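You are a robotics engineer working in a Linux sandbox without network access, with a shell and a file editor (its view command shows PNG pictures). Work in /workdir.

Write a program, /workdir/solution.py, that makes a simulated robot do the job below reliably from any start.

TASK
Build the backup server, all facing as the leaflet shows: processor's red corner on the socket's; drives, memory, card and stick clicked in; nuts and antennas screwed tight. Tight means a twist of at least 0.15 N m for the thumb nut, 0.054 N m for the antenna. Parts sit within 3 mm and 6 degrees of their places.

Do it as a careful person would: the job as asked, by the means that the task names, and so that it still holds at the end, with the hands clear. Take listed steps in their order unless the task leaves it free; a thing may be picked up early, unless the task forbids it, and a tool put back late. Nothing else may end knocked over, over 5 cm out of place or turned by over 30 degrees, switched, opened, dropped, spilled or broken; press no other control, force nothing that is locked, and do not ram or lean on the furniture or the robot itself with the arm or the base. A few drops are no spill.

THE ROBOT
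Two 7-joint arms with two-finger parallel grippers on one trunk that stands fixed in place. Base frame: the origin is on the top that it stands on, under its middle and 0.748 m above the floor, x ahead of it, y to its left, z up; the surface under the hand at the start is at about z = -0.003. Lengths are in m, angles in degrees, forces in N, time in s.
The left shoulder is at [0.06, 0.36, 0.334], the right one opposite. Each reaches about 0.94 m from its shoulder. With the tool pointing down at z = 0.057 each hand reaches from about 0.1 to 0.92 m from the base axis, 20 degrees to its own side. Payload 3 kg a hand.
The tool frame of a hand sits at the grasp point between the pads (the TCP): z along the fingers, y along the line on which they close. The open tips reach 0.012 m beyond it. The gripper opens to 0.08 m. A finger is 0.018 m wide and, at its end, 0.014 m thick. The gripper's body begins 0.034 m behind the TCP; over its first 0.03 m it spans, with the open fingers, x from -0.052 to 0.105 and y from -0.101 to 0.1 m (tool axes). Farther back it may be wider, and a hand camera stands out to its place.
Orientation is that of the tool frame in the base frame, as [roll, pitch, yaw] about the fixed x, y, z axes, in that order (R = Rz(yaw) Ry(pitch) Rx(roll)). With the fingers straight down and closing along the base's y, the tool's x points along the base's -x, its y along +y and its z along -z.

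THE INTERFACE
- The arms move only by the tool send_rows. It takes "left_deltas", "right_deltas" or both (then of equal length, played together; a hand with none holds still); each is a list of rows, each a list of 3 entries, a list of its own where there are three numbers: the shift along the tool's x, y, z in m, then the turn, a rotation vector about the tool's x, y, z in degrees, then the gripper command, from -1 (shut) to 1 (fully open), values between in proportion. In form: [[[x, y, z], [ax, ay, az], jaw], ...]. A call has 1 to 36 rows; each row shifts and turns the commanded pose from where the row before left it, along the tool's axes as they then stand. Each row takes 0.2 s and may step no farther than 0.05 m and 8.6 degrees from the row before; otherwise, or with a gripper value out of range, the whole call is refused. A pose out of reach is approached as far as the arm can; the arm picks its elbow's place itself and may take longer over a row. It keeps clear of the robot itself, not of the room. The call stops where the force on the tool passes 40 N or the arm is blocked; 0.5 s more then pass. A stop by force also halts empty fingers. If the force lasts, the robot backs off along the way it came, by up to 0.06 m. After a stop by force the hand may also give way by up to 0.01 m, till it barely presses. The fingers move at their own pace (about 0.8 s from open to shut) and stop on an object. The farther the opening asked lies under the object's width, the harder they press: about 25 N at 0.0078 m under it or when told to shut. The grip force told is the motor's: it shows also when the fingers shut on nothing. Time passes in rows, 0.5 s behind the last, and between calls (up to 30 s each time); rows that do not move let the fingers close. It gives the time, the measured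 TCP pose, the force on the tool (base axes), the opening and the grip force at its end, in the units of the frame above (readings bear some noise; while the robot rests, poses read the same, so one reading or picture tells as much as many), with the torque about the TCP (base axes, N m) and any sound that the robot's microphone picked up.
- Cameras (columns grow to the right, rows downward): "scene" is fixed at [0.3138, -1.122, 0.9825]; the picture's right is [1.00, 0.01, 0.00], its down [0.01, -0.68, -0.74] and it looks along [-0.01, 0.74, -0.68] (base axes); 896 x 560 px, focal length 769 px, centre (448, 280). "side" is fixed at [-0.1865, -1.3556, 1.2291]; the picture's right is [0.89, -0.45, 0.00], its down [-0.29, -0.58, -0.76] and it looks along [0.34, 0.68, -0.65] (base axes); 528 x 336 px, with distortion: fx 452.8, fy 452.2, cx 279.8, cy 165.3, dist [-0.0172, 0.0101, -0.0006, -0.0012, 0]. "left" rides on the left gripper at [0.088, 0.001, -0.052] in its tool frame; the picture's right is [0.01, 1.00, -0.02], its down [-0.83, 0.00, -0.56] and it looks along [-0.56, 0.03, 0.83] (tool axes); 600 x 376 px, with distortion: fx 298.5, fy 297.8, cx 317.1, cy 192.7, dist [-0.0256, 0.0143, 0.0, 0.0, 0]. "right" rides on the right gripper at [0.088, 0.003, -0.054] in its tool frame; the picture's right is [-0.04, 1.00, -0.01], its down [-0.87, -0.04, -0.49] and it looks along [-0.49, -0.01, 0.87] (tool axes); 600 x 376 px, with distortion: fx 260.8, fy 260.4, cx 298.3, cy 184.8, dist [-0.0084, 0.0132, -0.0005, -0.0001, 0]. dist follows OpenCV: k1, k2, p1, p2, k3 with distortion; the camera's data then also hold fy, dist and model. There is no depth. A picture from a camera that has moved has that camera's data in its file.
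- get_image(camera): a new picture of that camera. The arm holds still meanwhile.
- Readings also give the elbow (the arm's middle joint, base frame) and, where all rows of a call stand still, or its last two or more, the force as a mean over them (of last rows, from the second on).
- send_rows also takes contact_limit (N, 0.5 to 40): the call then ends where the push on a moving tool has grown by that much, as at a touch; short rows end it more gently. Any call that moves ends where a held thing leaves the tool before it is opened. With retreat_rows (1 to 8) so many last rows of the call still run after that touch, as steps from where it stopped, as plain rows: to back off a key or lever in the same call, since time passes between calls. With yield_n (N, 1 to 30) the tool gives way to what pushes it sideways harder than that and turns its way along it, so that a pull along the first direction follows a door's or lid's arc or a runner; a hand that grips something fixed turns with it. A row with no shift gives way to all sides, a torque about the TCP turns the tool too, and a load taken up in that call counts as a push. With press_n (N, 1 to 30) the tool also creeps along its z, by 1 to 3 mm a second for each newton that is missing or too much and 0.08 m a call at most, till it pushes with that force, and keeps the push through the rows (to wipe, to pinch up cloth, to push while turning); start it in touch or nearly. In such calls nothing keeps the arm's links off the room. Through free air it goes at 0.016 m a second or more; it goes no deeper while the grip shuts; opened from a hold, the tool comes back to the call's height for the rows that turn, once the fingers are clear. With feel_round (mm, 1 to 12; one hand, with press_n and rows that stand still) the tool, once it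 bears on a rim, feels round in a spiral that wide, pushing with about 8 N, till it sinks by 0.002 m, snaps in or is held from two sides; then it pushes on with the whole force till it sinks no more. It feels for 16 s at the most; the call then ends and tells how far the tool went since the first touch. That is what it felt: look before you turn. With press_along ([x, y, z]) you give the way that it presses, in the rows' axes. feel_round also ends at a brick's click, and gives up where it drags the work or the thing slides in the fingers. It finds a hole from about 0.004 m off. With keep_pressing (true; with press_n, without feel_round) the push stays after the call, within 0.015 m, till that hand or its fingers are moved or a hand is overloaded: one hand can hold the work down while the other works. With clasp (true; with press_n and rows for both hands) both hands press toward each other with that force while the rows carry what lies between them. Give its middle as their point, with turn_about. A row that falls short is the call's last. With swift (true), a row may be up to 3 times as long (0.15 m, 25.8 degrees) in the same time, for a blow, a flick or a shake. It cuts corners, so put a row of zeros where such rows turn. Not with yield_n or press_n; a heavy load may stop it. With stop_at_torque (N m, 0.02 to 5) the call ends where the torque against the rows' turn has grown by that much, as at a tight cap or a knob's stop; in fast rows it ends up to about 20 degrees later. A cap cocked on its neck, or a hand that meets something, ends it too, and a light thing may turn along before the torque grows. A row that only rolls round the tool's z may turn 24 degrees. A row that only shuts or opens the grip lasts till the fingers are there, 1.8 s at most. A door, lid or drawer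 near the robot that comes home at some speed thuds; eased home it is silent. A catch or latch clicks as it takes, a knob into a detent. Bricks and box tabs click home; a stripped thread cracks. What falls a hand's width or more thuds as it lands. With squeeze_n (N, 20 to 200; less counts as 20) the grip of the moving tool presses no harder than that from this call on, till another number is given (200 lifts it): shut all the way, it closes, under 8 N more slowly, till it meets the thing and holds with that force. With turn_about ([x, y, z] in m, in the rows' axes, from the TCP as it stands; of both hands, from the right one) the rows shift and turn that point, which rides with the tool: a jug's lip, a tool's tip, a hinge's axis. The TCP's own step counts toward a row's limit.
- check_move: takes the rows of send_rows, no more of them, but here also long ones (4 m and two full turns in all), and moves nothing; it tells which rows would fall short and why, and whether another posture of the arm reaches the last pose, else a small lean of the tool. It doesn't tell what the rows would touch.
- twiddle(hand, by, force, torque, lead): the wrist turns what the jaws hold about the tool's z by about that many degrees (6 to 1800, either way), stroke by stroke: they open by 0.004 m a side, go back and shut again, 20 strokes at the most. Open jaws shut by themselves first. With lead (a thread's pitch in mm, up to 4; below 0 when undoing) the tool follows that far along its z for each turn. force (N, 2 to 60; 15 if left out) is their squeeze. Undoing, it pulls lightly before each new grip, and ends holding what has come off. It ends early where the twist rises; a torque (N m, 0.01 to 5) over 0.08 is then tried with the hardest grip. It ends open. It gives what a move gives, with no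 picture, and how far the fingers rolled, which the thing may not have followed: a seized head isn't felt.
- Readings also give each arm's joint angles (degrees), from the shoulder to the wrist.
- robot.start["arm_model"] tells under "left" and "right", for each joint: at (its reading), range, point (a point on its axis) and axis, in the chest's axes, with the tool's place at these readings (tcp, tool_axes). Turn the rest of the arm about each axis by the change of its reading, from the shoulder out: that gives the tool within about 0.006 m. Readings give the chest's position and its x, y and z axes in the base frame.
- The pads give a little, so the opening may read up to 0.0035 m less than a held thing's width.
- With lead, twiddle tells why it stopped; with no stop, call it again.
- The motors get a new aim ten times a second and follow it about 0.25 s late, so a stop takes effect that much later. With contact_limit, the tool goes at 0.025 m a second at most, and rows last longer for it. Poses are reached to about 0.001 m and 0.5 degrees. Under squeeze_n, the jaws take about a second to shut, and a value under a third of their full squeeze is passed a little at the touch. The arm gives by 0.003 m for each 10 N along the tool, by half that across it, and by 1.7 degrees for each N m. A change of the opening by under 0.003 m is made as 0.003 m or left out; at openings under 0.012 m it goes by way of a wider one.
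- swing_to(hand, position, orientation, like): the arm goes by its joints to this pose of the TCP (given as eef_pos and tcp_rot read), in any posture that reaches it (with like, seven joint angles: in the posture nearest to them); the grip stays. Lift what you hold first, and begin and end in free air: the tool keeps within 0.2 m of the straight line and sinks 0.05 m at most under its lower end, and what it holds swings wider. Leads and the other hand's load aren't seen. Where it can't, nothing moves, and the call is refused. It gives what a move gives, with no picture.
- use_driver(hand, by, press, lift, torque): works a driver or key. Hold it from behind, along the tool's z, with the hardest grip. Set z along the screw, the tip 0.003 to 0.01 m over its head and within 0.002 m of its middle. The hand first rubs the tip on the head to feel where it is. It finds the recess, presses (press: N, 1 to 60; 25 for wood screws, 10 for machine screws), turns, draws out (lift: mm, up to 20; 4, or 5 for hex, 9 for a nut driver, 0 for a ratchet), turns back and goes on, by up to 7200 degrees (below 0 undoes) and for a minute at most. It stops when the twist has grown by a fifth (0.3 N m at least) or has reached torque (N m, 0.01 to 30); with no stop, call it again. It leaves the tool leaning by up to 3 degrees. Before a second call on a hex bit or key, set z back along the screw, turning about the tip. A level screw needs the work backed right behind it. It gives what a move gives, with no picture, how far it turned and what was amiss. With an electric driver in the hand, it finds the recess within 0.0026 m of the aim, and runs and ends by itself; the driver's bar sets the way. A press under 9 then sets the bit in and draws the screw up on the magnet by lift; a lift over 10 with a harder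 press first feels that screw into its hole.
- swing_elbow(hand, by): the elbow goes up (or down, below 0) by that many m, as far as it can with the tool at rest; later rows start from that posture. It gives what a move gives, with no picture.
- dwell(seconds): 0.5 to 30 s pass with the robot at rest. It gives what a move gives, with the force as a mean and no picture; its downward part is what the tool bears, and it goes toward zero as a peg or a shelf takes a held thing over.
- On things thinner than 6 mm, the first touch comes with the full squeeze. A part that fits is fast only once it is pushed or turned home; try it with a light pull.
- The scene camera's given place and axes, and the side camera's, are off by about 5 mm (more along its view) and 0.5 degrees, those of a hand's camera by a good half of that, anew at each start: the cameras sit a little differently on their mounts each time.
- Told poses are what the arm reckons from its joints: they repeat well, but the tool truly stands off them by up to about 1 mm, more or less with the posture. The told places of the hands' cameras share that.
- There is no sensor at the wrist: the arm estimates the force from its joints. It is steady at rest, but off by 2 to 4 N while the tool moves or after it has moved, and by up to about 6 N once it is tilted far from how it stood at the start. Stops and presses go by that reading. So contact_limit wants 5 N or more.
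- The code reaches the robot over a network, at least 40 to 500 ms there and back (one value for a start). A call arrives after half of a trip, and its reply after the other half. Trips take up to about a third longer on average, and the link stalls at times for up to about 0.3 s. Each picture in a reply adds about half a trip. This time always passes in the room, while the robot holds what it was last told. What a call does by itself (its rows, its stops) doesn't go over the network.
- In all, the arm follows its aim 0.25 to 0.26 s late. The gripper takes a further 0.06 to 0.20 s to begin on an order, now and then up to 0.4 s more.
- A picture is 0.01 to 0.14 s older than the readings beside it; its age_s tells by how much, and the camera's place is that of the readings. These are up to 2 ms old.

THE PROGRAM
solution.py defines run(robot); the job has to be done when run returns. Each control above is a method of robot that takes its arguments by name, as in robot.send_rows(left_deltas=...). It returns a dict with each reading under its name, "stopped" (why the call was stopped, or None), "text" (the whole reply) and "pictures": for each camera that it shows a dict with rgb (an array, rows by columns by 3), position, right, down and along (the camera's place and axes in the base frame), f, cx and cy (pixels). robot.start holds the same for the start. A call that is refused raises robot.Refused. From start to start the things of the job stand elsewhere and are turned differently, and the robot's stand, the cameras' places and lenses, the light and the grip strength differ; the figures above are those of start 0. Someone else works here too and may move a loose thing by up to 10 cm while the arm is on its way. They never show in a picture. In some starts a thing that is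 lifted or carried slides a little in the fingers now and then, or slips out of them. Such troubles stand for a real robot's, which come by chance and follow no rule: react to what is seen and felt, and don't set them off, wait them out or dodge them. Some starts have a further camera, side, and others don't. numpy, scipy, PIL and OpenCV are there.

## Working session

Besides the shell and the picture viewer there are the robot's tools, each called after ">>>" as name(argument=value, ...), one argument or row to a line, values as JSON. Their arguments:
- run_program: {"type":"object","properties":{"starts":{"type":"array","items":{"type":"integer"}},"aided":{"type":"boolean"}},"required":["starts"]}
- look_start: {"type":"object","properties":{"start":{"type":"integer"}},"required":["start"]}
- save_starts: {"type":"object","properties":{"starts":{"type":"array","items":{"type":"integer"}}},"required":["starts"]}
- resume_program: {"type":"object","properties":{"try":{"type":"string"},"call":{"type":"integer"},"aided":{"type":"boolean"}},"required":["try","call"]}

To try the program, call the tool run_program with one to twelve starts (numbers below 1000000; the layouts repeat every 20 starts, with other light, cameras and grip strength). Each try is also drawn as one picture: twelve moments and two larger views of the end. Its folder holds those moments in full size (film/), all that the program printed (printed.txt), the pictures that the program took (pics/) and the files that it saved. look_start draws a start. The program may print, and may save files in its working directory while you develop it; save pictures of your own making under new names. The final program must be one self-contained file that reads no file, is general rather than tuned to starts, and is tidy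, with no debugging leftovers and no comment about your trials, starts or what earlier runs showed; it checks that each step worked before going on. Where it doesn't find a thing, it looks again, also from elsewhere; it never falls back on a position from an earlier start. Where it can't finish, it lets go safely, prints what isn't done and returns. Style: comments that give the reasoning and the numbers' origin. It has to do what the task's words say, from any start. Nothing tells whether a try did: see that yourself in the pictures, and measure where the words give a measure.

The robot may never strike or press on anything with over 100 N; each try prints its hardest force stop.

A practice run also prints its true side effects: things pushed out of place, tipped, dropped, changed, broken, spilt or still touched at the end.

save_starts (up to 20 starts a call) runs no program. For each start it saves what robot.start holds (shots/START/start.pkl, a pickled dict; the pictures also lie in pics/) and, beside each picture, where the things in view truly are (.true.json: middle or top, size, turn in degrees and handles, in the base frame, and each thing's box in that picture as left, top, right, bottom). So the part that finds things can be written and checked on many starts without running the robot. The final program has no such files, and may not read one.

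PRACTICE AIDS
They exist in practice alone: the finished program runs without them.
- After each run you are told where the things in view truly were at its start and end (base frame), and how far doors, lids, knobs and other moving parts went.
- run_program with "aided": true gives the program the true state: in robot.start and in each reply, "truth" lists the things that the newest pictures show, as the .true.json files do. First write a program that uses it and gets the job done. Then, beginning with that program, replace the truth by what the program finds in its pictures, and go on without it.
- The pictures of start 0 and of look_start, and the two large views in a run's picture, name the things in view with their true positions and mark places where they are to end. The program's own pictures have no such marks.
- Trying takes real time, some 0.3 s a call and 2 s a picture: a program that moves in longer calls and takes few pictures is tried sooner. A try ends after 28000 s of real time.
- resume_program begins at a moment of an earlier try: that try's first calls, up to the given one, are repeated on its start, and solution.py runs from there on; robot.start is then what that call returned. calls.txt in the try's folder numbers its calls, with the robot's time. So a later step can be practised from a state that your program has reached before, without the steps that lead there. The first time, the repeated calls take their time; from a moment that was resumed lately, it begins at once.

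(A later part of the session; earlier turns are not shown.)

```bash
cd /workdir && head -c 29000 src/60_job.py
```

```text
# ---------------------------------------------------------------------------------------------
# The job
# ---------------------------------------------------------------------------------------------

CLEAR_HEIGHT = 155          # over the tallest thing (an antenna on the server), wherever it may stand
GENTLE_STEP = 10            # a row's length near things: 50 mm/s, at which a late stop stays under 100 N
ATTEMPTS = 7


class Job:
    def __init__(self, robot):
        self.arms = [Arm(robot, 'left'), Arm(robot, 'right')]
        self.scene = Scene()
        self.working = None         # the one arm that is over the table
        self.grip = None            # while a part is in the hand
        self.taken_from = None
        self.table = 0.0

    # Getting about -----------------------------------------------------------------------------

    def park(self, arm):
        aside = tool_pose((260, arm.side * 690, 340), arm.side * 60)
        if apart(arm.aim, aside).max() > 5:
            arm.follow(arm.route(arm.aim, aside, max(arm.aim[2, 3], aside[2, 3])))
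            arm.swing(aside)

    def use(self, arm):
        """The hands do not keep clear of each other by themselves, so one works at a time."""
        if self.working not in (None, arm):
            self.park(self.working)
        self.working = arm

    def moving(self, arm, pose, grip):
        """The hand at that pose, with what it carries."""
        if grip is None:
            return arm.hand(pose, arm.opening)
        return arm.hand(pose, grip.width) + [grip.part.body.at(pose @ inverse(grip.hold))]

    def way(self, arm, start, end, grip=None):
        """The lowest way that keeps 12 mm from everything, or else the one that keeps farthest."""
        def room(pose):
            return self.scene.room(self.moving(arm, pose, grip), grip and grip.part)

        def ways():
            lowest = max(start[2, 3], end[2, 3])
            if length((end - start)[:2, 3]) < 120:
                yield [], arm.route(start, end), []
            else:
                hanging = start[2, 3] - min(body.corners[:, 2].min() for body in self.moving(arm, start, grip))
                lowest = max(lowest, CLEAR_HEIGHT + hanging)
            for height, straight in itertools.product(lowest + np.array([0, 40, 90, 150]), (0, 50)):
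                a, b = (shift(z=min(straight, height - pose[2, 3])) @ pose for pose in (start, end))
                yield [a] * bool(straight), arm.route(a, b, height), [end] * bool(straight)

        tried, enough = [], min(12, room(start) - 0.5, room(end) - 0.5)
        for up, across, down in ways():
            tried.append((min(map(room, across)), up + across + down))
            if tried[-1][0] > enough:
                break
        return max(tried, key=lambda pair: pair[0])[1]

    def go(self, arm, pose, step=ROW_SHIFT):
        self.use(arm)
        arm.move(self.way(arm, arm.aim, pose, self.grip), step)

    def look_from(self, arm, poses):
        """A list with the picture from the first of the poses that is free and in reach, if any is."""
        self.use(arm)
        free = (pose for pose in poses if abs(arm.twist(pose)) < 155
                and self.scene.room(self.moving(arm, pose, self.grip), self.grip and self.grip.part) > 18)
        for pose in itertools.islice(free, 10):
            way = self.way(arm, arm.aim, pose, self.grip)
            if arm.reaches(way):
                arm.follow(way)
                return [self.look(arm)]
        log('  no viewpoint') #dev
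        return []

    # Looking -----------------------------------------------------------------------------------

    def look(self, arm):
        """A picture. It also shows whether a held part has slid along the pads or turned between them."""
        view, grip = arm.look(), self.grip
        if grip is not None:
            body = grip.part.body.at(arm.pose @ inverse(grip.hold))
            _, unmoved = fit(body, [view], slides(arm.pose, body, (0.2, 0.2, 0.2, 0.2, 0.3, 0.3)))
            slid, score = fit(body, [view], slides(arm.pose, body, (2, 0.2, 4, 0.2, 3, 0.3)), tries=200)
            log('  held', six(inverse(body.pose) @ slid.pose), round(unmoved, 2), round(score, 2), 'true', true_error(grip.part, body), 'SLID' * bool(score > max(unmoved + 0.1, 0.45)), quiet=score < unmoved + .05 and true_error.size < 1.6) #dev
            if score > max(unmoved + 0.1, 0.45):    # one picture is less exact than the two before the grasp
                body, grip.hold = slid, inverse(slid.pose) @ arm.pose
            grip.part.body, view.load = body, [body]
        return view

    def sweep(self, arm, xs, ys):
        """Pictures from over a grid of places; higher ahead, where the leaflet stands 260 mm tall."""
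        places = [(x, y) for row, y in enumerate(ys) for x in xs[::-1 if row % 2 else 1]]
        return [view for x, y in places for view in self.look_from(
            arm, (arm.viewpoint(np.array([x, y, max(340, 200 + 0.45 * x)]), 0, 0, (380 - x) / 20 - more)
                  for more in (0, 15, 30)))]

    def sweep_table(self):
        return [view for arm in sorted(self.arms, key=lambda arm: arm is not self.working)
                for view in self.sweep(arm, (230, 370, 490), arm.side * np.array([440, 270, 100]))]

    def survey(self):
        """Find the server, measure the cameras' mounts on it, and find the parts."""
        scene = self.scene
        views = self.sweep_table()
        scene.server = find_server(views)
        scene.leaflet = find_leaflet(views, scene.server.pose[2, 3])
        scene.leaflet.pose[0, 3] -= 5                   # it is known no better than that
        middle, around = scene.server.middle, []
        for arm in sorted(self.arms, key=lambda arm: arm is not self.working):
            bearing = np.degrees(np.arctan2(*(middle - arm.shoulder)[1::-1]))
            for twist, slant, distance in ((0, 0, 280), (75, 20, 260), (-10, 38, 240), (-90, 20, 260), (-175, 40, 240)):
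                around += self.look_from(arm, (arm.viewpoint(middle, distance + more, bearing + arm.side * twist,
                                                             slant + (30 - slant) * more / 100) for more in (0, 40, 80)))
        around += [view for view in views if view.sees(scene.server.corners).mean() > 0.9]
        for ways in (leeway(4, 8, 0.3, 1.5), leeway(0.7, 1, 0.1, 0.2)):
            scene.server = calibrate(scene.server, around, ways)
        self.table = scene.server.pose[2, 3]
        balance(scene.server, around)
        log('server', six(scene.server.pose), scene.server.scale, len(around), 'leaflet', six(scene.leaflet.pose)); dump_cal(self) #dev
        scene.ground = find_ground(views, scene.server)
        scene.find_missing(views, WORK_AREA)

    def look_again(self, part):
        """Look for a part round the place where it was last, and then over the whole table."""
        if part.last_seen is not None:
            x, y = np.clip(part.last_seen[0], 260, 440), part.last_seen[1]
            views = self.sweep(self.arms[int(y < 0)], (x - 70, x + 70), (y - 90, y, y + 90))
            self.scene.find_missing(views, area_round(part.last_seen, 170))
        if part.body is None:
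            self.scene.find_missing(self.sweep_table(), WORK_AREA)
        if part.body is None:
            raise Trouble('it is nowhere to be seen')

    def close_views(self, grip, leaving=False):
        """Two near pictures of a part: one from about where the grip comes, one at a wide angle to it."""
        arm, tool, views = grip.arm, grip.tool, []
        arm.opening = WIDEST
        aims = [tool, arm.eased(tool_pose(tool[:3, 3], heading_of(tool)), 0.8)]
        aims = aims[:1] if apart(*aims)[1] < 4 else aims
        for angles in [(80, -80, 55, -55, 115, -115), (0, 20, -20, 180)][::-1 if leaving else 1]:
            poses = [(0.5 * back + 0.4 * abs(abs(angle) - angles[0]), aim @ turn(z=angle) @ shift(z=-back))
                     for aim in aims for angle in angles for back in (65, 100, 135, 175)]
            poses.sort(key=lambda pair: pair[0] + arm.effort(pair[1]))
            views += self.look_from(arm, (pose for _, pose in poses))
        return views

    def track_server(self, views):
        """Follow the server's small shifts. False if the last picture does not show it where it was."""
        scene = self.scene
        hiding = scene.bodies(scene.server, self.grip and self.grip.part)
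        level_server = scene.server.at(shift(z=self.table - scene.server.pose[2, 3]) @ scene.server.pose)
        server, _ = fit(level_server, views, leeway(1.5, 0.1, 0, 0.6), hiding, 150)
        score = fit(server, views[-1:], leeway(0.3, 0.1, 0, 0.1), hiding)[1]
        log('  server', len(views), six(inverse(scene.server.pose) @ server.pose), round(score, 2), quiet=score > .45 and apart(scene.server.pose, server.pose).max() < 1.5) #dev
        if score > 0.35:
            scene.put_server(server)
        return score > 0.35

    def find_server_again(self, arm):
        scene = self.scene
        x, y = np.clip(scene.server.middle[0], 280, 400), scene.server.middle[1]
        views = self.sweep(arm, (x - 70, x + 70), (y - 110, y + 110, y))
        server = scene.server.at(find_server(views).pose)
        server.pose[2, 3] = self.table
        fits = []
        for start in (scene.server, server):
            scene.put_server(start)
            fits.append(fit(start, views, leeway(4, 0.1, 0, 2), scene.bodies(start, self.grip and self.grip.part), 200))
        scene.put_server(max(fits, key=lambda pair: pair[1])[0])
        log('  SERVER AGAIN', six(scene.server.pose), [round(f[1], 2) for f in fits]) #dev

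    def locate(self, part, views):
        """Measure a part in near pictures. False if it or a neighbour is not where it was."""
        scene, before = self.scene, part.body
        others, lying = scene.bodies(part), lean_of(before.pose) > 45
        nearby = search(part.kind, views, area_round(before.middle, before.shape.radius + 20), scene.server,
                        scene.ground, others, lying)
        starts = [before] + [body for _, body in nearby if length(body.middle - before.middle) < 15][:2]
        lean = 3 if lean_of(before.pose) > 5 else 1 if part.kind.clicks or part.kind is ANTENNA else 0.3
        ways = leeway(1.2, 0.4, lean, 80 / before.shape.radius)
        body, score = max((fit(start, views, ways, others) for start in starts), key=lambda pair: pair[1])
        moved = [part] if score < (0.27 if len(starts) > 1 else 0.4) else []       # less if its colour is there
        if not moved:
            angle = yaw_of(inverse(body.pose) @ before.pose)
            alike = 90 if part.kind is PROCESSOR else min(part.kind.period, 180)
            part.body = faced(part.kind, body.at(body.pose @ turn(z=angle - wrap(angle, alike))), views, others)
        log('  located', len(views), six(inverse(before.pose) @ part.body.pose), round(score, 2), true_error(part), faced.note if part.kind.front else '', quiet=score > .45 and true_error.size < 1.4 and len(views) > 1) #dev
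        for other in scene.parts:
            if other is not part and other.body and other.seat is None and other.body.gap(before) < 120:
                hiding = scene.bodies(other)
                if sum(edges.share.sum() for edges in edges_of(other.body, views, hiding, 1)) > 40:
                    if fit(other.body, views, leeway(1.5, 3, 0.5, 2), hiding, 30)[1] < 0.25:
                        moved.append(other)
        for other in moved:
            log('  MOVED', other.kind.name, true_error(other)) #dev
            other.lose()
        for other in moved:
            if other.body is None:
                self.look_again(other)
        return not moved and (apart(before.pose, part.body.pose) < (12, 16)).all()

    # Taking a part -----------------------------------------------------------------------------

    def in_reach(self, grip, *onwards):
        """Whether the arm can take the part where it is, and carry it to a further pose of the part."""
        arm = grip.arm
        self.use(arm)
        poses = arm.route(arm.aim, grip.tool, max(arm.aim[2, 3], 200))
        for tool in (pose @ grip.hold for pose in onwards):
            poses += arm.route(grip.tool, tool, max(tool[2, 3], grip.tool[2, 3] + CLEAR_HEIGHT))
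        return arm.reaches(poses)

    def takers(self, giver, seats):
        arms = [arm for arm in self.arms if arm is not giver.arm]
        return [grip for grip in grips_from_top(arms, giver.part, seats, self.scene.server, (0, 3))
                if grip.cost < 130 and fits_at_seat(grip, self.scene)]

    def choose(self, part, seats):
        """The easiest grip that takes the part to a seat; failing that, one that takes it to the other hand."""
        scene = self.scene
        arms = sorted(self.arms, key=lambda arm: arm is not self.working)
        if part.seat is not None:
            seats = [min(seats, key=lambda seat: apart(seat, part.seat)[1])]
        if lean_of(part.body.pose) < 25:
            beyond = set()
            direct = (grip for grip in with_room(grips_from_top(arms, part, seats, scene.server), scene)
                      if (grip.arm, grip.hold.tobytes()) not in beyond and fits_at_seat(grip, scene))
            for grip in itertools.islice(direct, 30):
                log('  option', grip.note, grip.arm.name, 'w', round(grip.width), 'lean', round(180 - lean_of(grip.tool)), quiet=grip.note[0] < 45) #dev
                if not self.in_reach(grip):
                    beyond.add((grip.arm, grip.hold.tobytes()))
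                elif self.in_reach(grip, scene.server.pose @ grip.seat):
                    return grip
        takers = {}
        for grip in itertools.islice(with_room(grips_from_above(arms, part), scene), 120 * (part.seat is None)):
            takers[grip.arm] = takers.get(grip.arm) or self.takers(grip, seats)
            if any(self.in_reach(grip, pose) for _, pose in meetings(grip, takers[grip.arm])[:2]):
                log('  pick', grip.note, grip.arm.name, 'w', round(grip.width), 'lean', round(180 - lean_of(grip.tool)), six(grip.hold)) #dev
                return grip
        part.passed_over += 1
        raise Trouble('no hand gets at it')

    def approach(self, grip):
        grip.arm.set_jaws(grip.opening)
        self.go(grip.arm, grip.hover, GENTLE_STEP)

    def close_on(self, grip):
        """From the hover, go over the part and shut the fingers."""
        arm, body = grip.arm, grip.part.body
        if arm.feel_to(grip.tool, 4, 15) and apart(arm.pose, grip.tool)[0] > 2:
            raise Trouble('the fingers met something')
        held = inverse(arm.pose) @ body.pose
        arm.set_jaws(0)
        log('  width', round(arm.width, 1), round(grip.width, 1), arm.reply[arm.name + '_grasp_force'], arm.force, quiet=abs(arm.width - grip.width + 1) < 1.5) #dev
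        if not max(grip.width - 4.5, 0.9) < arm.width < grip.width + 2.5:       # the pads give by up to 3.5 mm
            raise Trouble('the fingers did not close on it')
        # Closing has centred the part between the pads and laid it flat against them.
        across = (held @ grip.hold)[:3, 1]
        held = nudged(held, np.r_[0, -(held @ grip.hold)[1, 3], 0, np.degrees(np.cross(across, [0, 1, 0]))], np.zeros(3))
        grip.hold, grip.width, self.grip = inverse(held), arm.width, grip

    def take(self, part, seats):
        for _ in range(4):
            if part.body is None:
                self.look_again(part)
            grip = self.choose(part, seats)
            views = [] if part.seat is not None else self.close_views(grip)
            if not views or self.locate(part, views):
                break
        else:
            raise Trouble('its place stays in doubt')
        arm = grip.arm
        self.approach(grip)
        score = fit(part.body, [arm.look()], leeway(0.7, 0.5, 0.5, 1), self.scene.bodies(part))[1]
        log('  pre', round(score, 2), true_error(part), quiet=score > .4 and true_error.size < 1.6) #dev
        if score < 0.3 and part.seat is None:                   # someone may have moved it just now
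            views = self.close_views(grip)
            if views and not self.locate(part, views):
                raise Trouble('it was moved')
            self.approach(grip)
        self.close_on(grip)
        if part.seat is None:
            self.taken_from = part.body.pose
            arm.move([shift(z=20) @ arm.aim], 5)                # out of its holder

    def hand_over(self, seats):
        """Hold the part out to the other hand, which looks at it and takes it by its top."""
        giver, scene = self.grip, self.scene
        part = giver.part
        for taker, pose in meetings(giver, self.takers(giver, seats))[:12]:
            if all(grip.arm.reaches(grip.arm.route(grip.arm.aim, pose @ grip.hold, MEETING_PLACE[2] + 20))
                   for grip in (giver, taker)):
                break
        else:
            raise Trouble('the other hand does not get at it')
        log('  meeting', round(taker.width), six(taker.hold), six(pose)) #dev
        self.go(giver.arm, pose @ giver.hold, 2 * GENTLE_STEP)
        part.body = part.body.at(giver.arm.pose @ inverse(giver.hold))
        self.grip, self.working, scene.other_hand = None, taker.arm, giver.hand(part.body.pose, giver.width)
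        try:
            views = self.close_views(taker)
            body, score = fit(part.body, views, slides(giver.tool, part.body, (2, 1, 2, 1, 4, 1)), scene.other_hand, 200)
            log('  offered', len(views), six(inverse(part.body.pose) @ body.pose), round(score, 2), true_error(part, body)) #dev
            if score < 0.25:
                raise Trouble('it is not seen in the fingers')
            part.body = body
            self.approach(taker)
            self.close_on(taker)
        finally:
            keeper, leaver = (taker, giver) if self.grip else (giver, taker)
            self.grip, self.working, scene.other_hand = keeper, keeper.arm, []
            leaver.arm.set_jaws(leaver.width + 8)
            leaver.arm.follow([leaver.arm.aim @ shift(z=-110)], GENTLE_STEP)
            self.park(leaver.arm)

    # Putting it in -----------------------------------------------------------------------------

    def over_seat(self, height, beside=(0, 0)):
        """The tool's pose with the part that far over its home."""
        return self.scene.server.pose @ self.grip.seat @ shift(*beside, height) @ self.grip.hold

    def off_seat(self):
        """Where the held part is, seen from its home."""
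        return inverse(self.scene.server.pose @ self.grip.seat) @ self.grip.arm.pose @ inverse(self.grip.hold)

    def bring(self, rim):
        """Carry the part over its seat, and see that the server is still there before going lower."""
        arm, views = self.grip.arm, []
        for height, step in ((CLEAR_HEIGHT - self.grip.seat[2, 3], 3 * GENTLE_STEP), (rim + 16, GENTLE_STEP)):
            self.go(arm, self.over_seat(height), step)
            views.append(self.look(arm))
            if not self.track_server(views):
                self.find_server_again(arm)
                raise Trouble('the server is not where it was')

    def enter(self):
        """Get the part into the mouth of its seat.

        The play is some 0.3 mm a side, and camera and arm are good to 0.5 mm. So the part is set down
        lightly, and where it bears on the rim it is lifted and set down a little beside, in the order
        of a sunflower's seeds. Nothing is dragged over the rim.
        """
        grip, arm, kind = self.grip, self.grip.arm, self.grip.part.kind
        rim = expected = (kind.rim - kind.floor) * self.scene.server.scale
        self.bring(rim)
        arm.heard, seed, height = '', 0, rim + 6
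        notes = [] #dev
        for count in range(45):
            beside = 0.45 * np.sqrt(seed) * np.array([np.cos(2.4 * count), np.sin(2.4 * count)])
            arm.move([shift(z=height + 4 - self.off_seat()[2, 3]) @ arm.pose, self.over_seat(height + 4, beside)], 4)
            arm.feel_to(self.over_seat(rim - 3, beside), 1.6, 14)
            height = self.off_seat()[2, 3]
            notes.append(np.r_[self.off_seat()[:2, 3], height - expected].round(1)) #dev
            if height < rim - 1.5:
                log('  entered', len(notes), *notes[:-1][:2], notes[-1]) #dev
                grip.hold = shift(*self.off_seat()[:2, 3], rim - expected) @ grip.hold
                grip.part.seat = grip.seat
                return
            seed = 0 if height > rim + 1.5 or count == 12 else seed + 1
            rim = max(rim, height)                  # the part may have slid down in the fingers
        log('  not entered', *notes[:8]) #dev
        raise Trouble('it does not enter its seat')

    def push_home(self):
        """Lower the part till it bears, and push no harder than it takes: catches want 5 to 25 N."""
        arm, kind = self.grip.arm, self.grip.part.kind
        hardest = 32 if kind.clicks else 20 if kind is CELL else 0
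        for height, step in ((10, 4), (-1.5, 1.6)):
            if self.off_seat()[2, 3] > height + 2:
                arm.feel_to(shift(z=height - self.off_seat()[2, 3]) @ arm.aim, step, 12)
        notes = [] #dev
        for _ in range(30):
            height, force = self.off_seat()[2, 3], arm.force
            home = 'snap' in arm.heard if kind.clicks else height < 1
            notes.append((round(height, 1), round(force[2]))) #dev
            if (home or not hardest) and (arm.pose - arm.aim)[2, 3] > 1.2 and force[2] > 4:
                break
            # A millimetre more is 3 to 6 N. The arm bends aside under a push; 0.1 mm a newton undoes most of that.
            aside = 0.1 * (force[:2] - force[:2].clip(-2, 2))
            arm.lean_on(shift(*aside, -1.0 * (length(force) < max(hardest, 12))) @ arm.aim)
        log('  pushed', len(notes), *notes[:-1][-2:], notes[-1], force[:2], six(self.off_seat()), arm.heard) #dev
        arm.lean_on(shift(z=(arm.pose - arm.aim)[2, 3] - 0.3) @ arm.aim)
        if kind.clicks and not home:
            raise Trouble('it did not click')

    def screw(self):
        """Screw it home, with two thirds more than the twist asked for: the arm only estimates it."""
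        arm, kind = self.grip.arm, self.grip.part.kind
        for _ in range(6):
            stopped = arm.call('twiddle', hand=arm.name, by=1800, torque=kind.tight * 5 / 3, lead=1)
            show(self, 'twiddle') #dev
            if stopped and 'twist' not in stopped:
                raise Trouble(stopped)
            if stopped and abs(arm.reply['fingers rolled']) < 30:           # it has stopped for good
                return
        raise Trouble('it did not come tight')

    def let_go(self):
        grip, arm, part = self.grip, self.grip.arm, self.grip.part
        part.body = part.body.at(arm.pose @ inverse(grip.hold))
        if part.seat is not None:
            part.seat = grip.seat @ shift(z=max(self.off_seat()[2, 3], 0))
        self.grip = None
        arm.set_jaws(grip.width + 6)
        arm.move([shift(z=length(grip.lift) + 25) @ arm.aim], 6)

    def inspect(self, grip):
        """See from two sides how the part sits. True if it is well inside the task's 3 mm and 6 degrees."""
        part, scene = grip.part, self.scene
        views = self.close_views(grip, leaving=True)
        self.track_server(views)
        home = part.body.at(scene.server.pose @ grip.seat)
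        seen, score = max((fit(body, views, leeway(0.5, 2, 1, 0.5), scene.bodies(part)) for body in (home, part.body)),
                          key=lambda pair: pair[1])
        seen = faced(part.kind, seen, views, scene.bodies(part)) if part.kind is PROCESSOR else seen
        off, lean = seen.middle - home.middle, apart(seen.pose, home.pose)[1]
        log('  seated', off.round(1), round(lean, 1), round(score, 2), 'true', true_error(part, home)) #dev
        part.body, part.seat = seen, inverse(scene.server.pose) @ seen.pose
        if score < 0.22:
            part.lose()
        elif length(off) < 2.2 and lean < 5:
            return True
        elif not (part.kind.clicks or part.kind.tight):
            part.seat = None                        # a loose part is lifted and set in anew
        return False

    def put_back(self):
        """Set the held part down where it was taken."""
        arm, tool = self.grip.arm, self.taken_from @ self.grip.hold
        self.go(arm, shift(z=25) @ tool, 2 * GENTLE_STEP)
        arm.feel_to(shift(z=-2) @ tool, 2, 10)
        self.let_go()

    # The whole ---------------------------------------------------------------------------------

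    def install(self, part, seats):
        if self.grip is None:
            self.take(part, seats)
        if self.grip.seat is None:
            self.hand_over(seats)
        grip = self.grip
        if part.seat is None:
            self.enter()
        self.push_home()
        if part.kind.tight:
            self.screw()
        felt = abs(self.off_seat()[2, 3]) < 2.2 and (part.kind.clicks or part.kind.tight)
        self.let_go()
        if not felt and not self.inspect(grip):
            raise Trouble('it is not home')
        part.seat, part.home = grip.seat, True
        self.scene.put_server(self.scene.server)

    def recover(self):
        """After a trouble, get the hand into free air and find out what has become of its part."""
        arm, grip = self.working, self.grip
        arm.follow([arm.pose])
        if grip is not None and arm.width < grip.width / 2:
            off = self.off_seat() if grip.seat is not None else shift(x=np.inf)
            if length(off[:2, 3]) < 3 and off[2, 3] < grip.part.kind.rim - grip.part.kind.floor + 20:
                grip.part.seat = grip.seat          # it may have dropped into its seat
            else:
                grip.part.body, self.grip = grip.part.body.at(arm.pose @ inverse(grip.hold)), None
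                grip.part.lose()
        if self.grip is not None and grip.part.seat is not None:
            self.let_go()
            self.inspect(grip)
        elif arm.aim[2, 3] < CLEAR_HEIGHT:
            if self.grip is None:
                arm.set_jaws(max(arm.opening, arm.width + 6))
            arm.follow([shift(z=40) @ arm.aim], 5)

    def fill(self, kind, place):
        """Get a part of that kind home at the place. The one nearest to the robot goes first, while there is room."""
        scene, part, held = self.scene, None, 0
        seats = [scene.seat(kind, place, angle) for angle in range(0, 360, kind.period)]
        for attempt in range(ATTEMPTS):
            try:
                if attempt:
                    self.recover()
                    held = held + 1 if self.grip else 0
                    if held == 2:
                        self.put_back()
                part = min((other for other in scene.parts if other.kind is kind and not other.home),
                           key=lambda other: (other.seat is None, other.passed_over, other is not part,
                                              other.body.middle[0] if other.body else 0))
                log('==', kind.name, part.body and part.body.middle.round(), '%ds' % REC.t) #dev
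                return self.install(part, seats)
            except Trouble as trouble:
                why = trouble
                log('  TROUBLE', str(trouble)[:80]) #dev
            except Exception: log(__import__('traceback').format_exc()[-700:]); why = 'CRASH'; break #dev
        raise Trouble(f'{kind.name}: {why}')

    def build(self):
        """Do the leaflet's steps in their order."""
        for arm in self.arms:
            arm.follow([shift(z=max(340 - arm.aim[2, 3], 0)) @ arm.aim])
        for arm in sorted(self.arms, key=lambda arm: -arm.side * arm.aim[1, 3]):
            self.park(arm)
        self.survey()
        for kind in LEAFLET_ORDER:
            for place in kind.places:
                try: self.fill(kind, place); continue #dev
                except Trouble as trouble: log('GIVEN UP', trouble); self.leave_off(); continue #dev
                self.fill(kind, place)

    def leave_off(self):
        """Set down what is still in the hand, and take the hand away."""
        for step in (self.recover, lambda: self.grip and self.put_back(), lambda: self.use(None)):
            try:
                if self.working is not None:
                    step()
            except Trouble as trouble:
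                print('While leaving off:', trouble)


def run(robot):
    robot = start_log(robot) #dev
    job = Job(robot)
    try:
        job.build()
    except Trouble as trouble:
        print('Stopped:', trouble)
    job.leave_off()
    left = [part.kind.name for part in job.scene.parts if not part.home]
    print('Not done: ' + ', '.join(left) if left else 'The server is built.')
```

```bash
cd /workdir; ls dev; cat dev/build.sh dev/rec.py dev/log.py dev/ed.py
```

```text
base0.py
build.sh
chk.py
ck.sh
closeups.py
e1.py
e2.py
e3.py
e4.py
e5.py
e6.py
e7.py
e8.py
e9.py
ed.py
fb2.py
fitboard.py
fitparts.py
geo.py
ik.py
lg.sh
lib.py
lifts.py
log.py
lr.sh
mont.py
moves.py
pool_board.py
probes.py
pushes.py
rec.py
rect.py
rep_find.py
replay.py
scenes.py
slides.py
surveys.py
t.py
t2.py
t_cal.py
t_col.py
t_find.py
t_leaf.py
t_plan.py
tr.py
vis0.py
#!/bin/bash
cd /workdir/dev; cat ../src/*.py "$@" > ../solution.py; python3 -m py_compile ../solution.py

import pickle as _pk, time as _time
class Recorder:
    def __init__(self, robot):
        self._r = robot; self.Refused = robot.Refused; self.start = robot.start; self._f = open('rec.pk', 'wb'); self.n = 0; self.t = 0; self.truth = robot.start.get('truth')
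        self._save('start', {}, robot.start)
    def _save(self, name, kw, rep):
        if isinstance(rep, dict): rep = {**rep, 'pictures': {c: {k: v for k, v in p.items() if k != 'rgb'} for c, p in rep.get('pictures', {}).items()}}
        _pk.dump((name, kw, rep), self._f); self._f.flush()
    def __getattr__(self, name):
        def f(**kw):
            try: rep = getattr(self._r, name)(**kw)
            except self._r.Refused as e:
                self._save(name, kw, 'REFUSED ' + str(e)); raise
            self._save(name, kw, rep); self.n += 1; self.t = rep.get('time', self.t)
            if rep.get('truth'): self.truth = rep['truth']
            return rep
        return f

np.set_printoptions(precision=2, suppress=True, linewidth=200)
def start_log(robot):
    global REC, LOG
    REC = Recorder(robot); LOG = open('log.txt', 'w'); return REC
def log(*a, quiet=False):
    print('%s%d' % ('~' * bool(quiet), REC.n), *a, file=LOG, flush=True)
def six(T): return np.r_[T[:3, 3], rotvec(T)].round(1)
def dump_cal(job): _pk.dump((job.scene.server.pose, job.scene.server.scale, {a.name: a.mount.error for a in job.arms}, {a.name: a.mount.white for a in job.arms}), open('cal.pk', 'wb'))
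def true_error(part, body=None):
    body = body or part.body
    t = min([t for t in REC.truth or [] if t['name'] == part.kind.name], key=lambda t: length(np.array(t['centre']) * 1e3 - body.middle), default=None)
    true_error.size = length(np.array(t['centre']) * 1e3 - body.middle) if t else 0
    if t: return '%s y%d t%d' % (((np.array(t['centre']) * 1e3 - body.middle) @ body.pose[:3, :3]).round(1), 0 if part.kind.tight else round(wrap(t['yaw'] + part.kind.yaw - yaw_of(body.pose), part.kind.period)), t['tilt'])
def show(job, name):
    a = job.grip.arm; r = a.reply
    log('  ' + name, six(job.off_seat()), round(a.width, 1), (r['stopped'] or '').split('): ')[-1][:40], r.get('heard') or '', r.get('fingers rolled') or '')
def sub(f, a, b, n=1):
    f = '/workdir/' + (f if '/' in f else 'src/' + [x for x in __import__('os').listdir('/workdir/src') if x.startswith(f)][0])
    s = open(f).read(); assert s.count(a) >= 1, (f, a); assert n == 0 or s.count(a) == 1, ('many', a); open(f, 'w').write(s.replace(a, b))
def between(f, a, b, new):
    f = '/workdir/src/' + [x for x in __import__('os').listdir('/workdir/src') if x.startswith(f)][0]
    s = open(f).read(); i = s.index(a); j = s.index(b, i) if b else len(s); open(f, 'w').write(s[:i] + new + s[j:])
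```

```bash
cd /workdir && for f in scenes.py surveys.py t_find.py t_plan.py lib.py closeups.py lg.sh tr.py; do echo "## $f"; cat dev/$f; done | head -c 14000
```

```text
## scenes.py
exec(open('/workdir/dev/lib.py').read())
def _one(s):
    views,mounts,T=load(survey_run(s),cal=True); B=load.server
    return dict(server=(B.pose,B.scale),leaf=find_leaflet(views[2:9]+views[14:21],B.pose[2,3]).pose,mounts=[(mounts[h].told,mounts[h].error) for h in ('left','right')],parts=[(k.name,b.pose) for k,b in true_parts(T,B.scale)])
if not os.path.exists('/workdir/v/scenes.pk'): pickle.dump(pmap(_one,range(20)),open('/workdir/v/scenes.pk','wb'))
SC=pickle.load(open('/workdir/v/scenes.pk','rb'))
def make(s):
    D=SC[s]; job=Job.__new__(Job); job.scene=sc=Scene(); job.working=None; job.grip=None; job.arms=[]
    for nm,(told,err) in zip(('left','right'),D['mounts']):
        a=Arm.__new__(Arm); a.name=nm; a.side=1 if nm=='left' else -1; a.shoulder=np.array([60,360*a.side,334.]); a.mount=Mount(); a.mount.told=told; a.mount.error=err; job.arms.append(a)
    sc.server=Body(SERVER,*D['server']); S=sc.server.scale; sc.leaflet=Body(LEAFLET,D['leaf']); job.table=sc.server.pose[2,3]
    left=list(D['parts'])
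    for p in sc.parts:
        m=[i for i,x in enumerate(left) if x[0]==p.kind.name]
        if m: p.body=Body(p.kind.shape,left.pop(m[0])[1],S)
    return job
## surveys.py
exec(open('/workdir/dev/lib.py').read())
SURVEYS=[survey_run(s) for s in range(20)]+[r for r in sorted(glob.glob('/workdir/runs/0*')) if int(r.split('/')[-1][:3])>=15 and os.path.exists(r+'/cal.pk')]
def survey_of(run):
    old=int(run.split('/')[-1][:3])<10
    if old: views,mounts,T=load(run,cal=True); vs=views[2:9]+views[14:21]
    else:
        n=int([l for l in open(run+'/log.txt') if 'leaflet' in l][0].split()[0]); views,mounts,_=load(run,cal=True,only=range(n+1)); vs=views[4:22]; T=[]
        for v in views:
            for t in v.truth or []:
                if 'centre' in t and not any(k['name']==t['name'] and length(np.subtract(k['centre'],t['centre']))<.004 for k in T): T.append(t)
    balance(load.server,views[2:]); return vs,load.server,T
## t_find.py
exec(open('lib.py').read())
def one(s):
    views,mounts,T=load(survey_run(s),cal=True); B=load.server; P=true_parts(T,B.scale); vs=views[2:9]+views[14:21]; t0=time.time()
    b=find_server(vs); L=find_leaflet(vs,-4); p=pickle.load(open('../v/leaf.pk','rb'))[s][0]
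    out=['%d'%s]
    balance(B,views[2:]); known=[B,L]; stat={}; W=find_ground(vs,B)
    for k in PLAINEST_FIRST:
        F=search(k,vs,WORK_AREA,B,W,known); n=0
        if k is NUT and s==19: F=sorted(F+search(k,vs,WORK_AREA,B,W,known,True),key=lambda f:-f[0])
        for m,b in F:
            if any(b.gap(o)<0 for o in known[2:]): continue
            if n==len(k.places): stat.setdefault(k.name+' next',[]).append(m); break
            n+=1; known.append(b); stat.setdefault(k.name,[]).append(m)
        for b in known[-n:]:
            f=faced(k,b,vs,[o for o in known if o is not b]); d=min((length(f.middle-t.middle),abs(wrap(yaw_of(f.pose)-yaw_of(t.pose),k.period))*(not k.tight)) for kk,t in P if kk is k)
            if (d[0]>4 or d[1]>6) and not (k is ANTENNA and b.note[1]>.5): out.append('    %s %s %s at %s lean %.0f %s'%(k.name,np.round(d,1),np.array(b.note),b.middle.round(),lean_of(b.pose),faced.note if k.front else ''))
            if k.front: stat.setdefault(k.name+' front',[]).append(max(faced.note)); stat.setdefault(k.name+' back',[]).append(sorted(faced.note)[-2])
    out[0]+=' %.0f'%(time.time()-t0)
    return '\n'.join(out),stat
if __name__=='__main__':
    R=pmap(one,range(20)); print('\n'.join(r[0] for r in R if len(r[0])>9))
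    for k in sorted({k for r in R for k in r[1]}): print(k,np.percentile(sum((r[1].get(k,[]) for r in R),[]),[0,10,50,90,100]))
## t_plan.py
exec(open('/workdir/dev/lib.py').read())
D=pickle.load(open('/tmp/scene24.pk','rb'))
job=Job.__new__(Job); job.scene=sc=Scene(); job.working=None; job.grip=None; job.arms=[]
for nm,(told,err,sh) in zip(('left','right'),D['mounts']):
    a=Arm.__new__(Arm); a.name=nm; a.side=1 if nm=='left' else -1; a.shoulder=sh; a.mount=Mount(); a.mount.told=told; a.mount.error=err; job.arms.append(a)
sc.server=Body(SERVER,*D['server']); S=sc.server.scale; sc.leaflet=Body(LEAFLET,D['leaf']); job.table=sc.server.pose[2,3]
for p,P in zip(sc.parts,D['parts']): p.body=Body(p.kind.shape,P,S)
job.in_reach=lambda *a: True
print(six(sc.server.pose),S)
for kind in LEAFLET_ORDER:
    part=[p for p in sc.parts if p.kind is kind][0]; old=part.body
    seats=[sc.seat(kind,kind.places[0],a) for a in range(0,360,kind.period)]
    for nm,att in (('front',FRONT),('upside',turn(x=180))):
        if nm=='upside' and kind.name not in ('processor','heat sink','cooling fan','thumb nut'): continue
        b=resting(kind,S,att,job.table); part.body=b.at(shift(120,0)@b.pose)
        t=time.time()
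        try:
            g=job.choose(part,seats); m=meetings(g,job.takers(g,seats)); tk,pose=m[0][-2:]
            print(kind.name,nm,len(m),'taker w',round(tk.width),six(tk.hold),'gap',round(min(a.gap(b) for a in g.hand(np.eye(4),g.width+3) for b in tk.hand(np.eye(4),tk.width+3)),1),'eff',[round(x.arm.effort(pose@x.hold)) for x in (g,tk)], 'lean',[round(180-lean_of(pose@x.hold)) for x in (g,tk)], round(time.time()-t))
        except Trouble as e:
            gs=list(with_room(grips_from_above(job.arms,part),sc))
            print(kind.name,nm,e,round(time.time()-t),len(gs),gs and len(job.takers(gs[0],seats)))
            if gs:
                tk=job.takers(gs[0],seats)
                print(max((([round(float(a.gap(b)),1) for a in g.hand(np.eye(4),g.width+3) for b in k.hand(np.eye(4),k.width+3)]) for g in gs if g.arm is gs[0].arm for k in tk[::3]),key=min))
    part.body=old
## lib.py
import glob, pickle, sys, time, os
os.environ['OPENBLAS_NUM_THREADS']='1'
for f in sorted(glob.glob('/workdir/src/*.py')): exec(compile(open(f).read(), f, 'exec'))
cv2.setNumThreads(1)
np.set_printoptions(precision=2, suppress=True, linewidth=200)
def records(run):
    f = open(run + '/rec.pk', 'rb'); out = []
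    while True:
        try: out.append(pickle.load(f))
        except Exception: break
    files = [p for p in sorted(glob.glob(run + '/pics/*.png'), key=lambda p: int(p.split('/')[-1].split('_')[0])) if not p.split('/')[-1].startswith('000')]; k = 0
    for name, kw, rep in out:
        if isinstance(rep, dict):
            for c, p in rep['pictures'].items():
                if name == 'start': p['file'] = run + '/pics/000_%s.png' % c
                elif k < len(files): p['file'] = files[k]; assert c in files[k], (c, files[k]); k += 1
    return out
def load(run, cal=False, only=None):
    mounts = {'left': Mount(), 'right': Mount()}; views = []; truth = {}
    if cal:
        P, S, M = pickle.load(open(run + '/cal.pk', 'rb'))[:3]; load.server = Body(SERVER, P, S)
        for h in M: mounts[h].error = M[h]
    for n, (name, kw, rep) in enumerate(records(run)):
        if not isinstance(rep, dict): continue
        if 'left_eef_pos' in rep: st = rep
        for t in rep.get('truth') or []:
            if 'centre' in t and not any(k[0] == t['name'] and length(np.subtract(k[1], t['centre'])) < .004 for k in truth): truth[t['name'], tuple(t['centre'])] = t
        for h, p in rep['pictures'].items():
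            if h in mounts and 'file' in p and (only is None or n in only or len(mounts[h].readings) < 12):
                T = shift(*np.array(st[h + '_eef_pos']) * 1000); T[:3, :3] = Rotation.from_euler('xyz', st[h + '_tcp_rot'], degrees=True).as_matrix()
                v = View({**p, 'rgb': cv2.imread(p['file'])[:, :, ::-1]}, mounts[h], T, st[h + '_gripper_width'] * 1000); v.hand = h; v.file = p['file']; v.truth = rep.get('truth'); v.state = st; v.n = n; views.append(v)
    return [v for v in views if only is None or v.n in only], mounts, list(truth.values())
def survey_run(s): return [r for r in glob.glob('/workdir/runs/00[789]_start%d' % s)][0]
def draw(view, bodies, sc=2, crop=None, others=(), gamma=0.6):
    im = cv2.resize((255 * (view.rgb[:, :, ::-1] / 255) ** gamma).astype(np.uint8), None, fx=sc, fy=sc, interpolation=cv2.INTER_CUBIC)
    for b in bodies:
        for u in view.pixels(b.world(b.shape.points[view.outline(b, [o for o in list(bodies) + list(others) if o is not b])])):
            cv2.circle(im, tuple(np.round(((u + 0.5) * sc - 0.5) * 16).astype(int).tolist()), 10, (255, 0, 255), -1, cv2.LINE_AA, 4)
    if crop: im = cv2.getRectSubPix(im, crop, tuple(np.clip(np.round(view.pixels(bodies[0].middle) * sc), 0, np.array(im.shape[1::-1]) - 1)))
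    return np.ascontiguousarray(im[::-1, ::-1])
def sheet(name, ims, cols):
    ims = list(ims)
    while len(ims) % cols: ims.append(np.zeros_like(ims[0]))
    cv2.imwrite('/workdir/v/%s.png' % name, np.vstack([np.hstack(ims[i:i + cols]) for i in range(0, len(ims), cols)]))
def pmap(f, xs):
    import multiprocessing as mp
    with mp.Pool(2) as p: return p.map(f, xs, 1)
def true_parts(T, S):
    out = []
    for t in T:
        for k in LEAFLET_ORDER:
            if k.name == t['name'] and t['tilt'] < 20:
                out.append((k, Body(k.shape, shift(t['centre'][0] * 1e3, t['centre'][1] * 1e3, t['foot_top_z'][0] * 1e3) @ turn(z=t['yaw'] + k.yaw), S)))
    return out
def six(T): return np.r_[T[:3, 3], rotvec(T)].round(1)
def log(*a, quiet=False): print(*a)
def true_error(*a): return ''
## closeups.py
# cache of the near views before each grasp: v/closeups.pk = [(run, kind name, call of 'located', call of 'pre')]
exec(open('/workdir/dev/lib.py').read())
import re
def closeups(run,name):
    out=[]; cur=None; loc=None
    for l in open(run+'/log.txt'):
        m=re.match(r'~?(\d+) +(==|located 2|pre)(.*)',l)
        if not m: continue
        if m[2]=='==': cur=m[3].strip().split(' [')[0]; loc=None
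        elif m[2][0]=='l': loc=int(m[1])
        elif loc and cur==name: out.append((loc,int(m[1])))
    return out
def near_views(run,kind,most=1):
    res=[]
    for loc,pre in closeups(run,kind.name)[:most]:
        views,mounts,T=load(run,cal=True,only=range(loc-6,pre+1)); views=views[-3:]; S=load.server
        P=[b for k,b in true_parts([t for t in views[-1].truth if 'centre' in t],S.scale) if k is kind]
        if P:
            b=min(P,key=lambda b:length((b.middle-views[-1].tool[:3,3])[:2]))
            if length((b.middle-views[-1].tool[:3,3])[:2])<10: res.append((views,b,S))
    return res
RUNS=[r for r in sorted(glob.glob('/workdir/runs/0*')) if int(r.split('/')[-1][:3])>=14 and os.path.exists(r+'/cal.pk') and os.path.exists(r+'/log.txt')]
## lg.sh
#!/bin/bash
grep -v '^~' /workdir/runs/$1/log.txt | sed -e 's/np.float64//g' -e 's/  */ /g' -e 's/\[ /[/g' -e 's/ \]/]/g' -e 's/-0\. /0 /g' -e 's/\. / /g' -e 's/\.\]/]/g' -e 's/\b0\././g' -e 's/the force on the tool changed by as much/contact/' -e 's/it sank and bears again, or is held from/sank/' -e 's/ y0 t0//' -e 's/ lean 0 0 strain 0 0//' -e 's/the twist at the wrist rose to the torqu/tight/'
## tr.py
import sys,re,collections
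for run in sys.argv[1:]:
    print('---',run); out=[]
    for l in open('/workdir/runs/%s/log.txt'%run):
        m=re.match(r'~?(\d+) +(==|TROUBLE|GIVEN UP|STOP|MOVED|SERVER AGAIN|pick|offered)(.*)',l)
        if not m: continue
        n,k,r=m.groups(); r=re.sub(r' +',' ',r).strip()
        if k=='==': cur=r.split(' [')[0].split(' None')[0]; t=r.split()[-1]; 
        elif k in('TROUBLE','GIVEN UP'):
            key=(cur,'GIVEN UP' if k[0]=='G' else r[:44])
            if out and out[-1][0]==key: out[-1][2]+=1
            else: out.append([key,n,1,t])
    for (c,r),n,cnt,t in out: print(n,t,c,'|',r,'x%d'%cnt if cnt>1 else '')
```

```bash
cd /workdir && ls runs | tr '\n' ' '; echo; grep -h -B3 'left the tool' runs/01[4-7]*/log.txt | cut -c1-150 | head -50
```

```text
002_start19 003_start0 004_start13 004_start19 005_start0 006_start0 007_start1 007_start11 008_start0 008_start10 008_start12 008_start13 008_start2 008_start3 008_start4 008_start5 008_start6 008_start7 008_start8 008_start9 009_start14 009_start15 009_start16 009_start17 009_start18 009_start19 011_start3 012_start7 013_start6 014_start21 014_start24 014_start33 015_start21 015_start24 015_start33 016_start26 016_start31 016_start33 016_start39 017_start31 
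351   located 2 [ 0.3 -1.7 -0.4 -0.1  0.  -1. ] 0.51 [-0.3 -0.3  0. ] y0 t0 
354   pre [-0.3 -0.3  0. ] y0 t0
356   width 17.8 18.5 31.4 [ 2.2 -1.9  1.5]
358   TROUBLE stopped in row 14 (right hand): the held thing left the tool; the commanded pose is now the measured one
--
240   pre 0.34 [-15.2 686.5 240.6] y-117 t0
~242   width 4.0 5.0 38.9 [-0.9  3.9  8.8]
245   meeting 35 [   0.     0.    12.4 -180.     0.     0. ] [374.4   8.9 315.8 -32.2 -32.1 -29.8]
247   STOP stopped in row 25 (right hand): the held thing left the tool; the commanded pose is now the measured one None [408. -25. 329.]
247   TROUBLE stopped in row 25 (right hand): the held thing left the tool; the commanded pose
--
~1019   located 2 [-0.   0.2  0.5  0.4 -0.3  0.1] 0.76 [0.5 0.2 0.3] y0 t0 
~1022   pre 0.69 [0.5 0.2 0.3] y0 t0
~1024   width 50.2 51.0 31.2 [ 1.  -0.7  0.6]
1026   STOP stopped in row 10 (left hand): the held thing left the tool; the commanded pose is now the measured one thud [433. 208. 169.]
1026   TROUBLE stopped in row 10 (left hand): the held thing left the tool; the commanded pose 
--
1534   located 2 [-0.4  0.3 -0.1  0.1  0.3  0.5] 0.45 [91.7  9.7  2.8] y0 t0 
1537   pre 0.43 [91.7  9.7  2.8] y0 t0
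~1539   width 8.6 10.0 31.7 [ 0.8 -1.9  1. ]
1541   STOP stopped in row 29 (right hand): the held thing left the tool; the commanded pose is now the measured one thud [ 323. -214.  245.]
1541   TROUBLE stopped in row 29 (right hand): the held thing left the tool; the commanded pose
```

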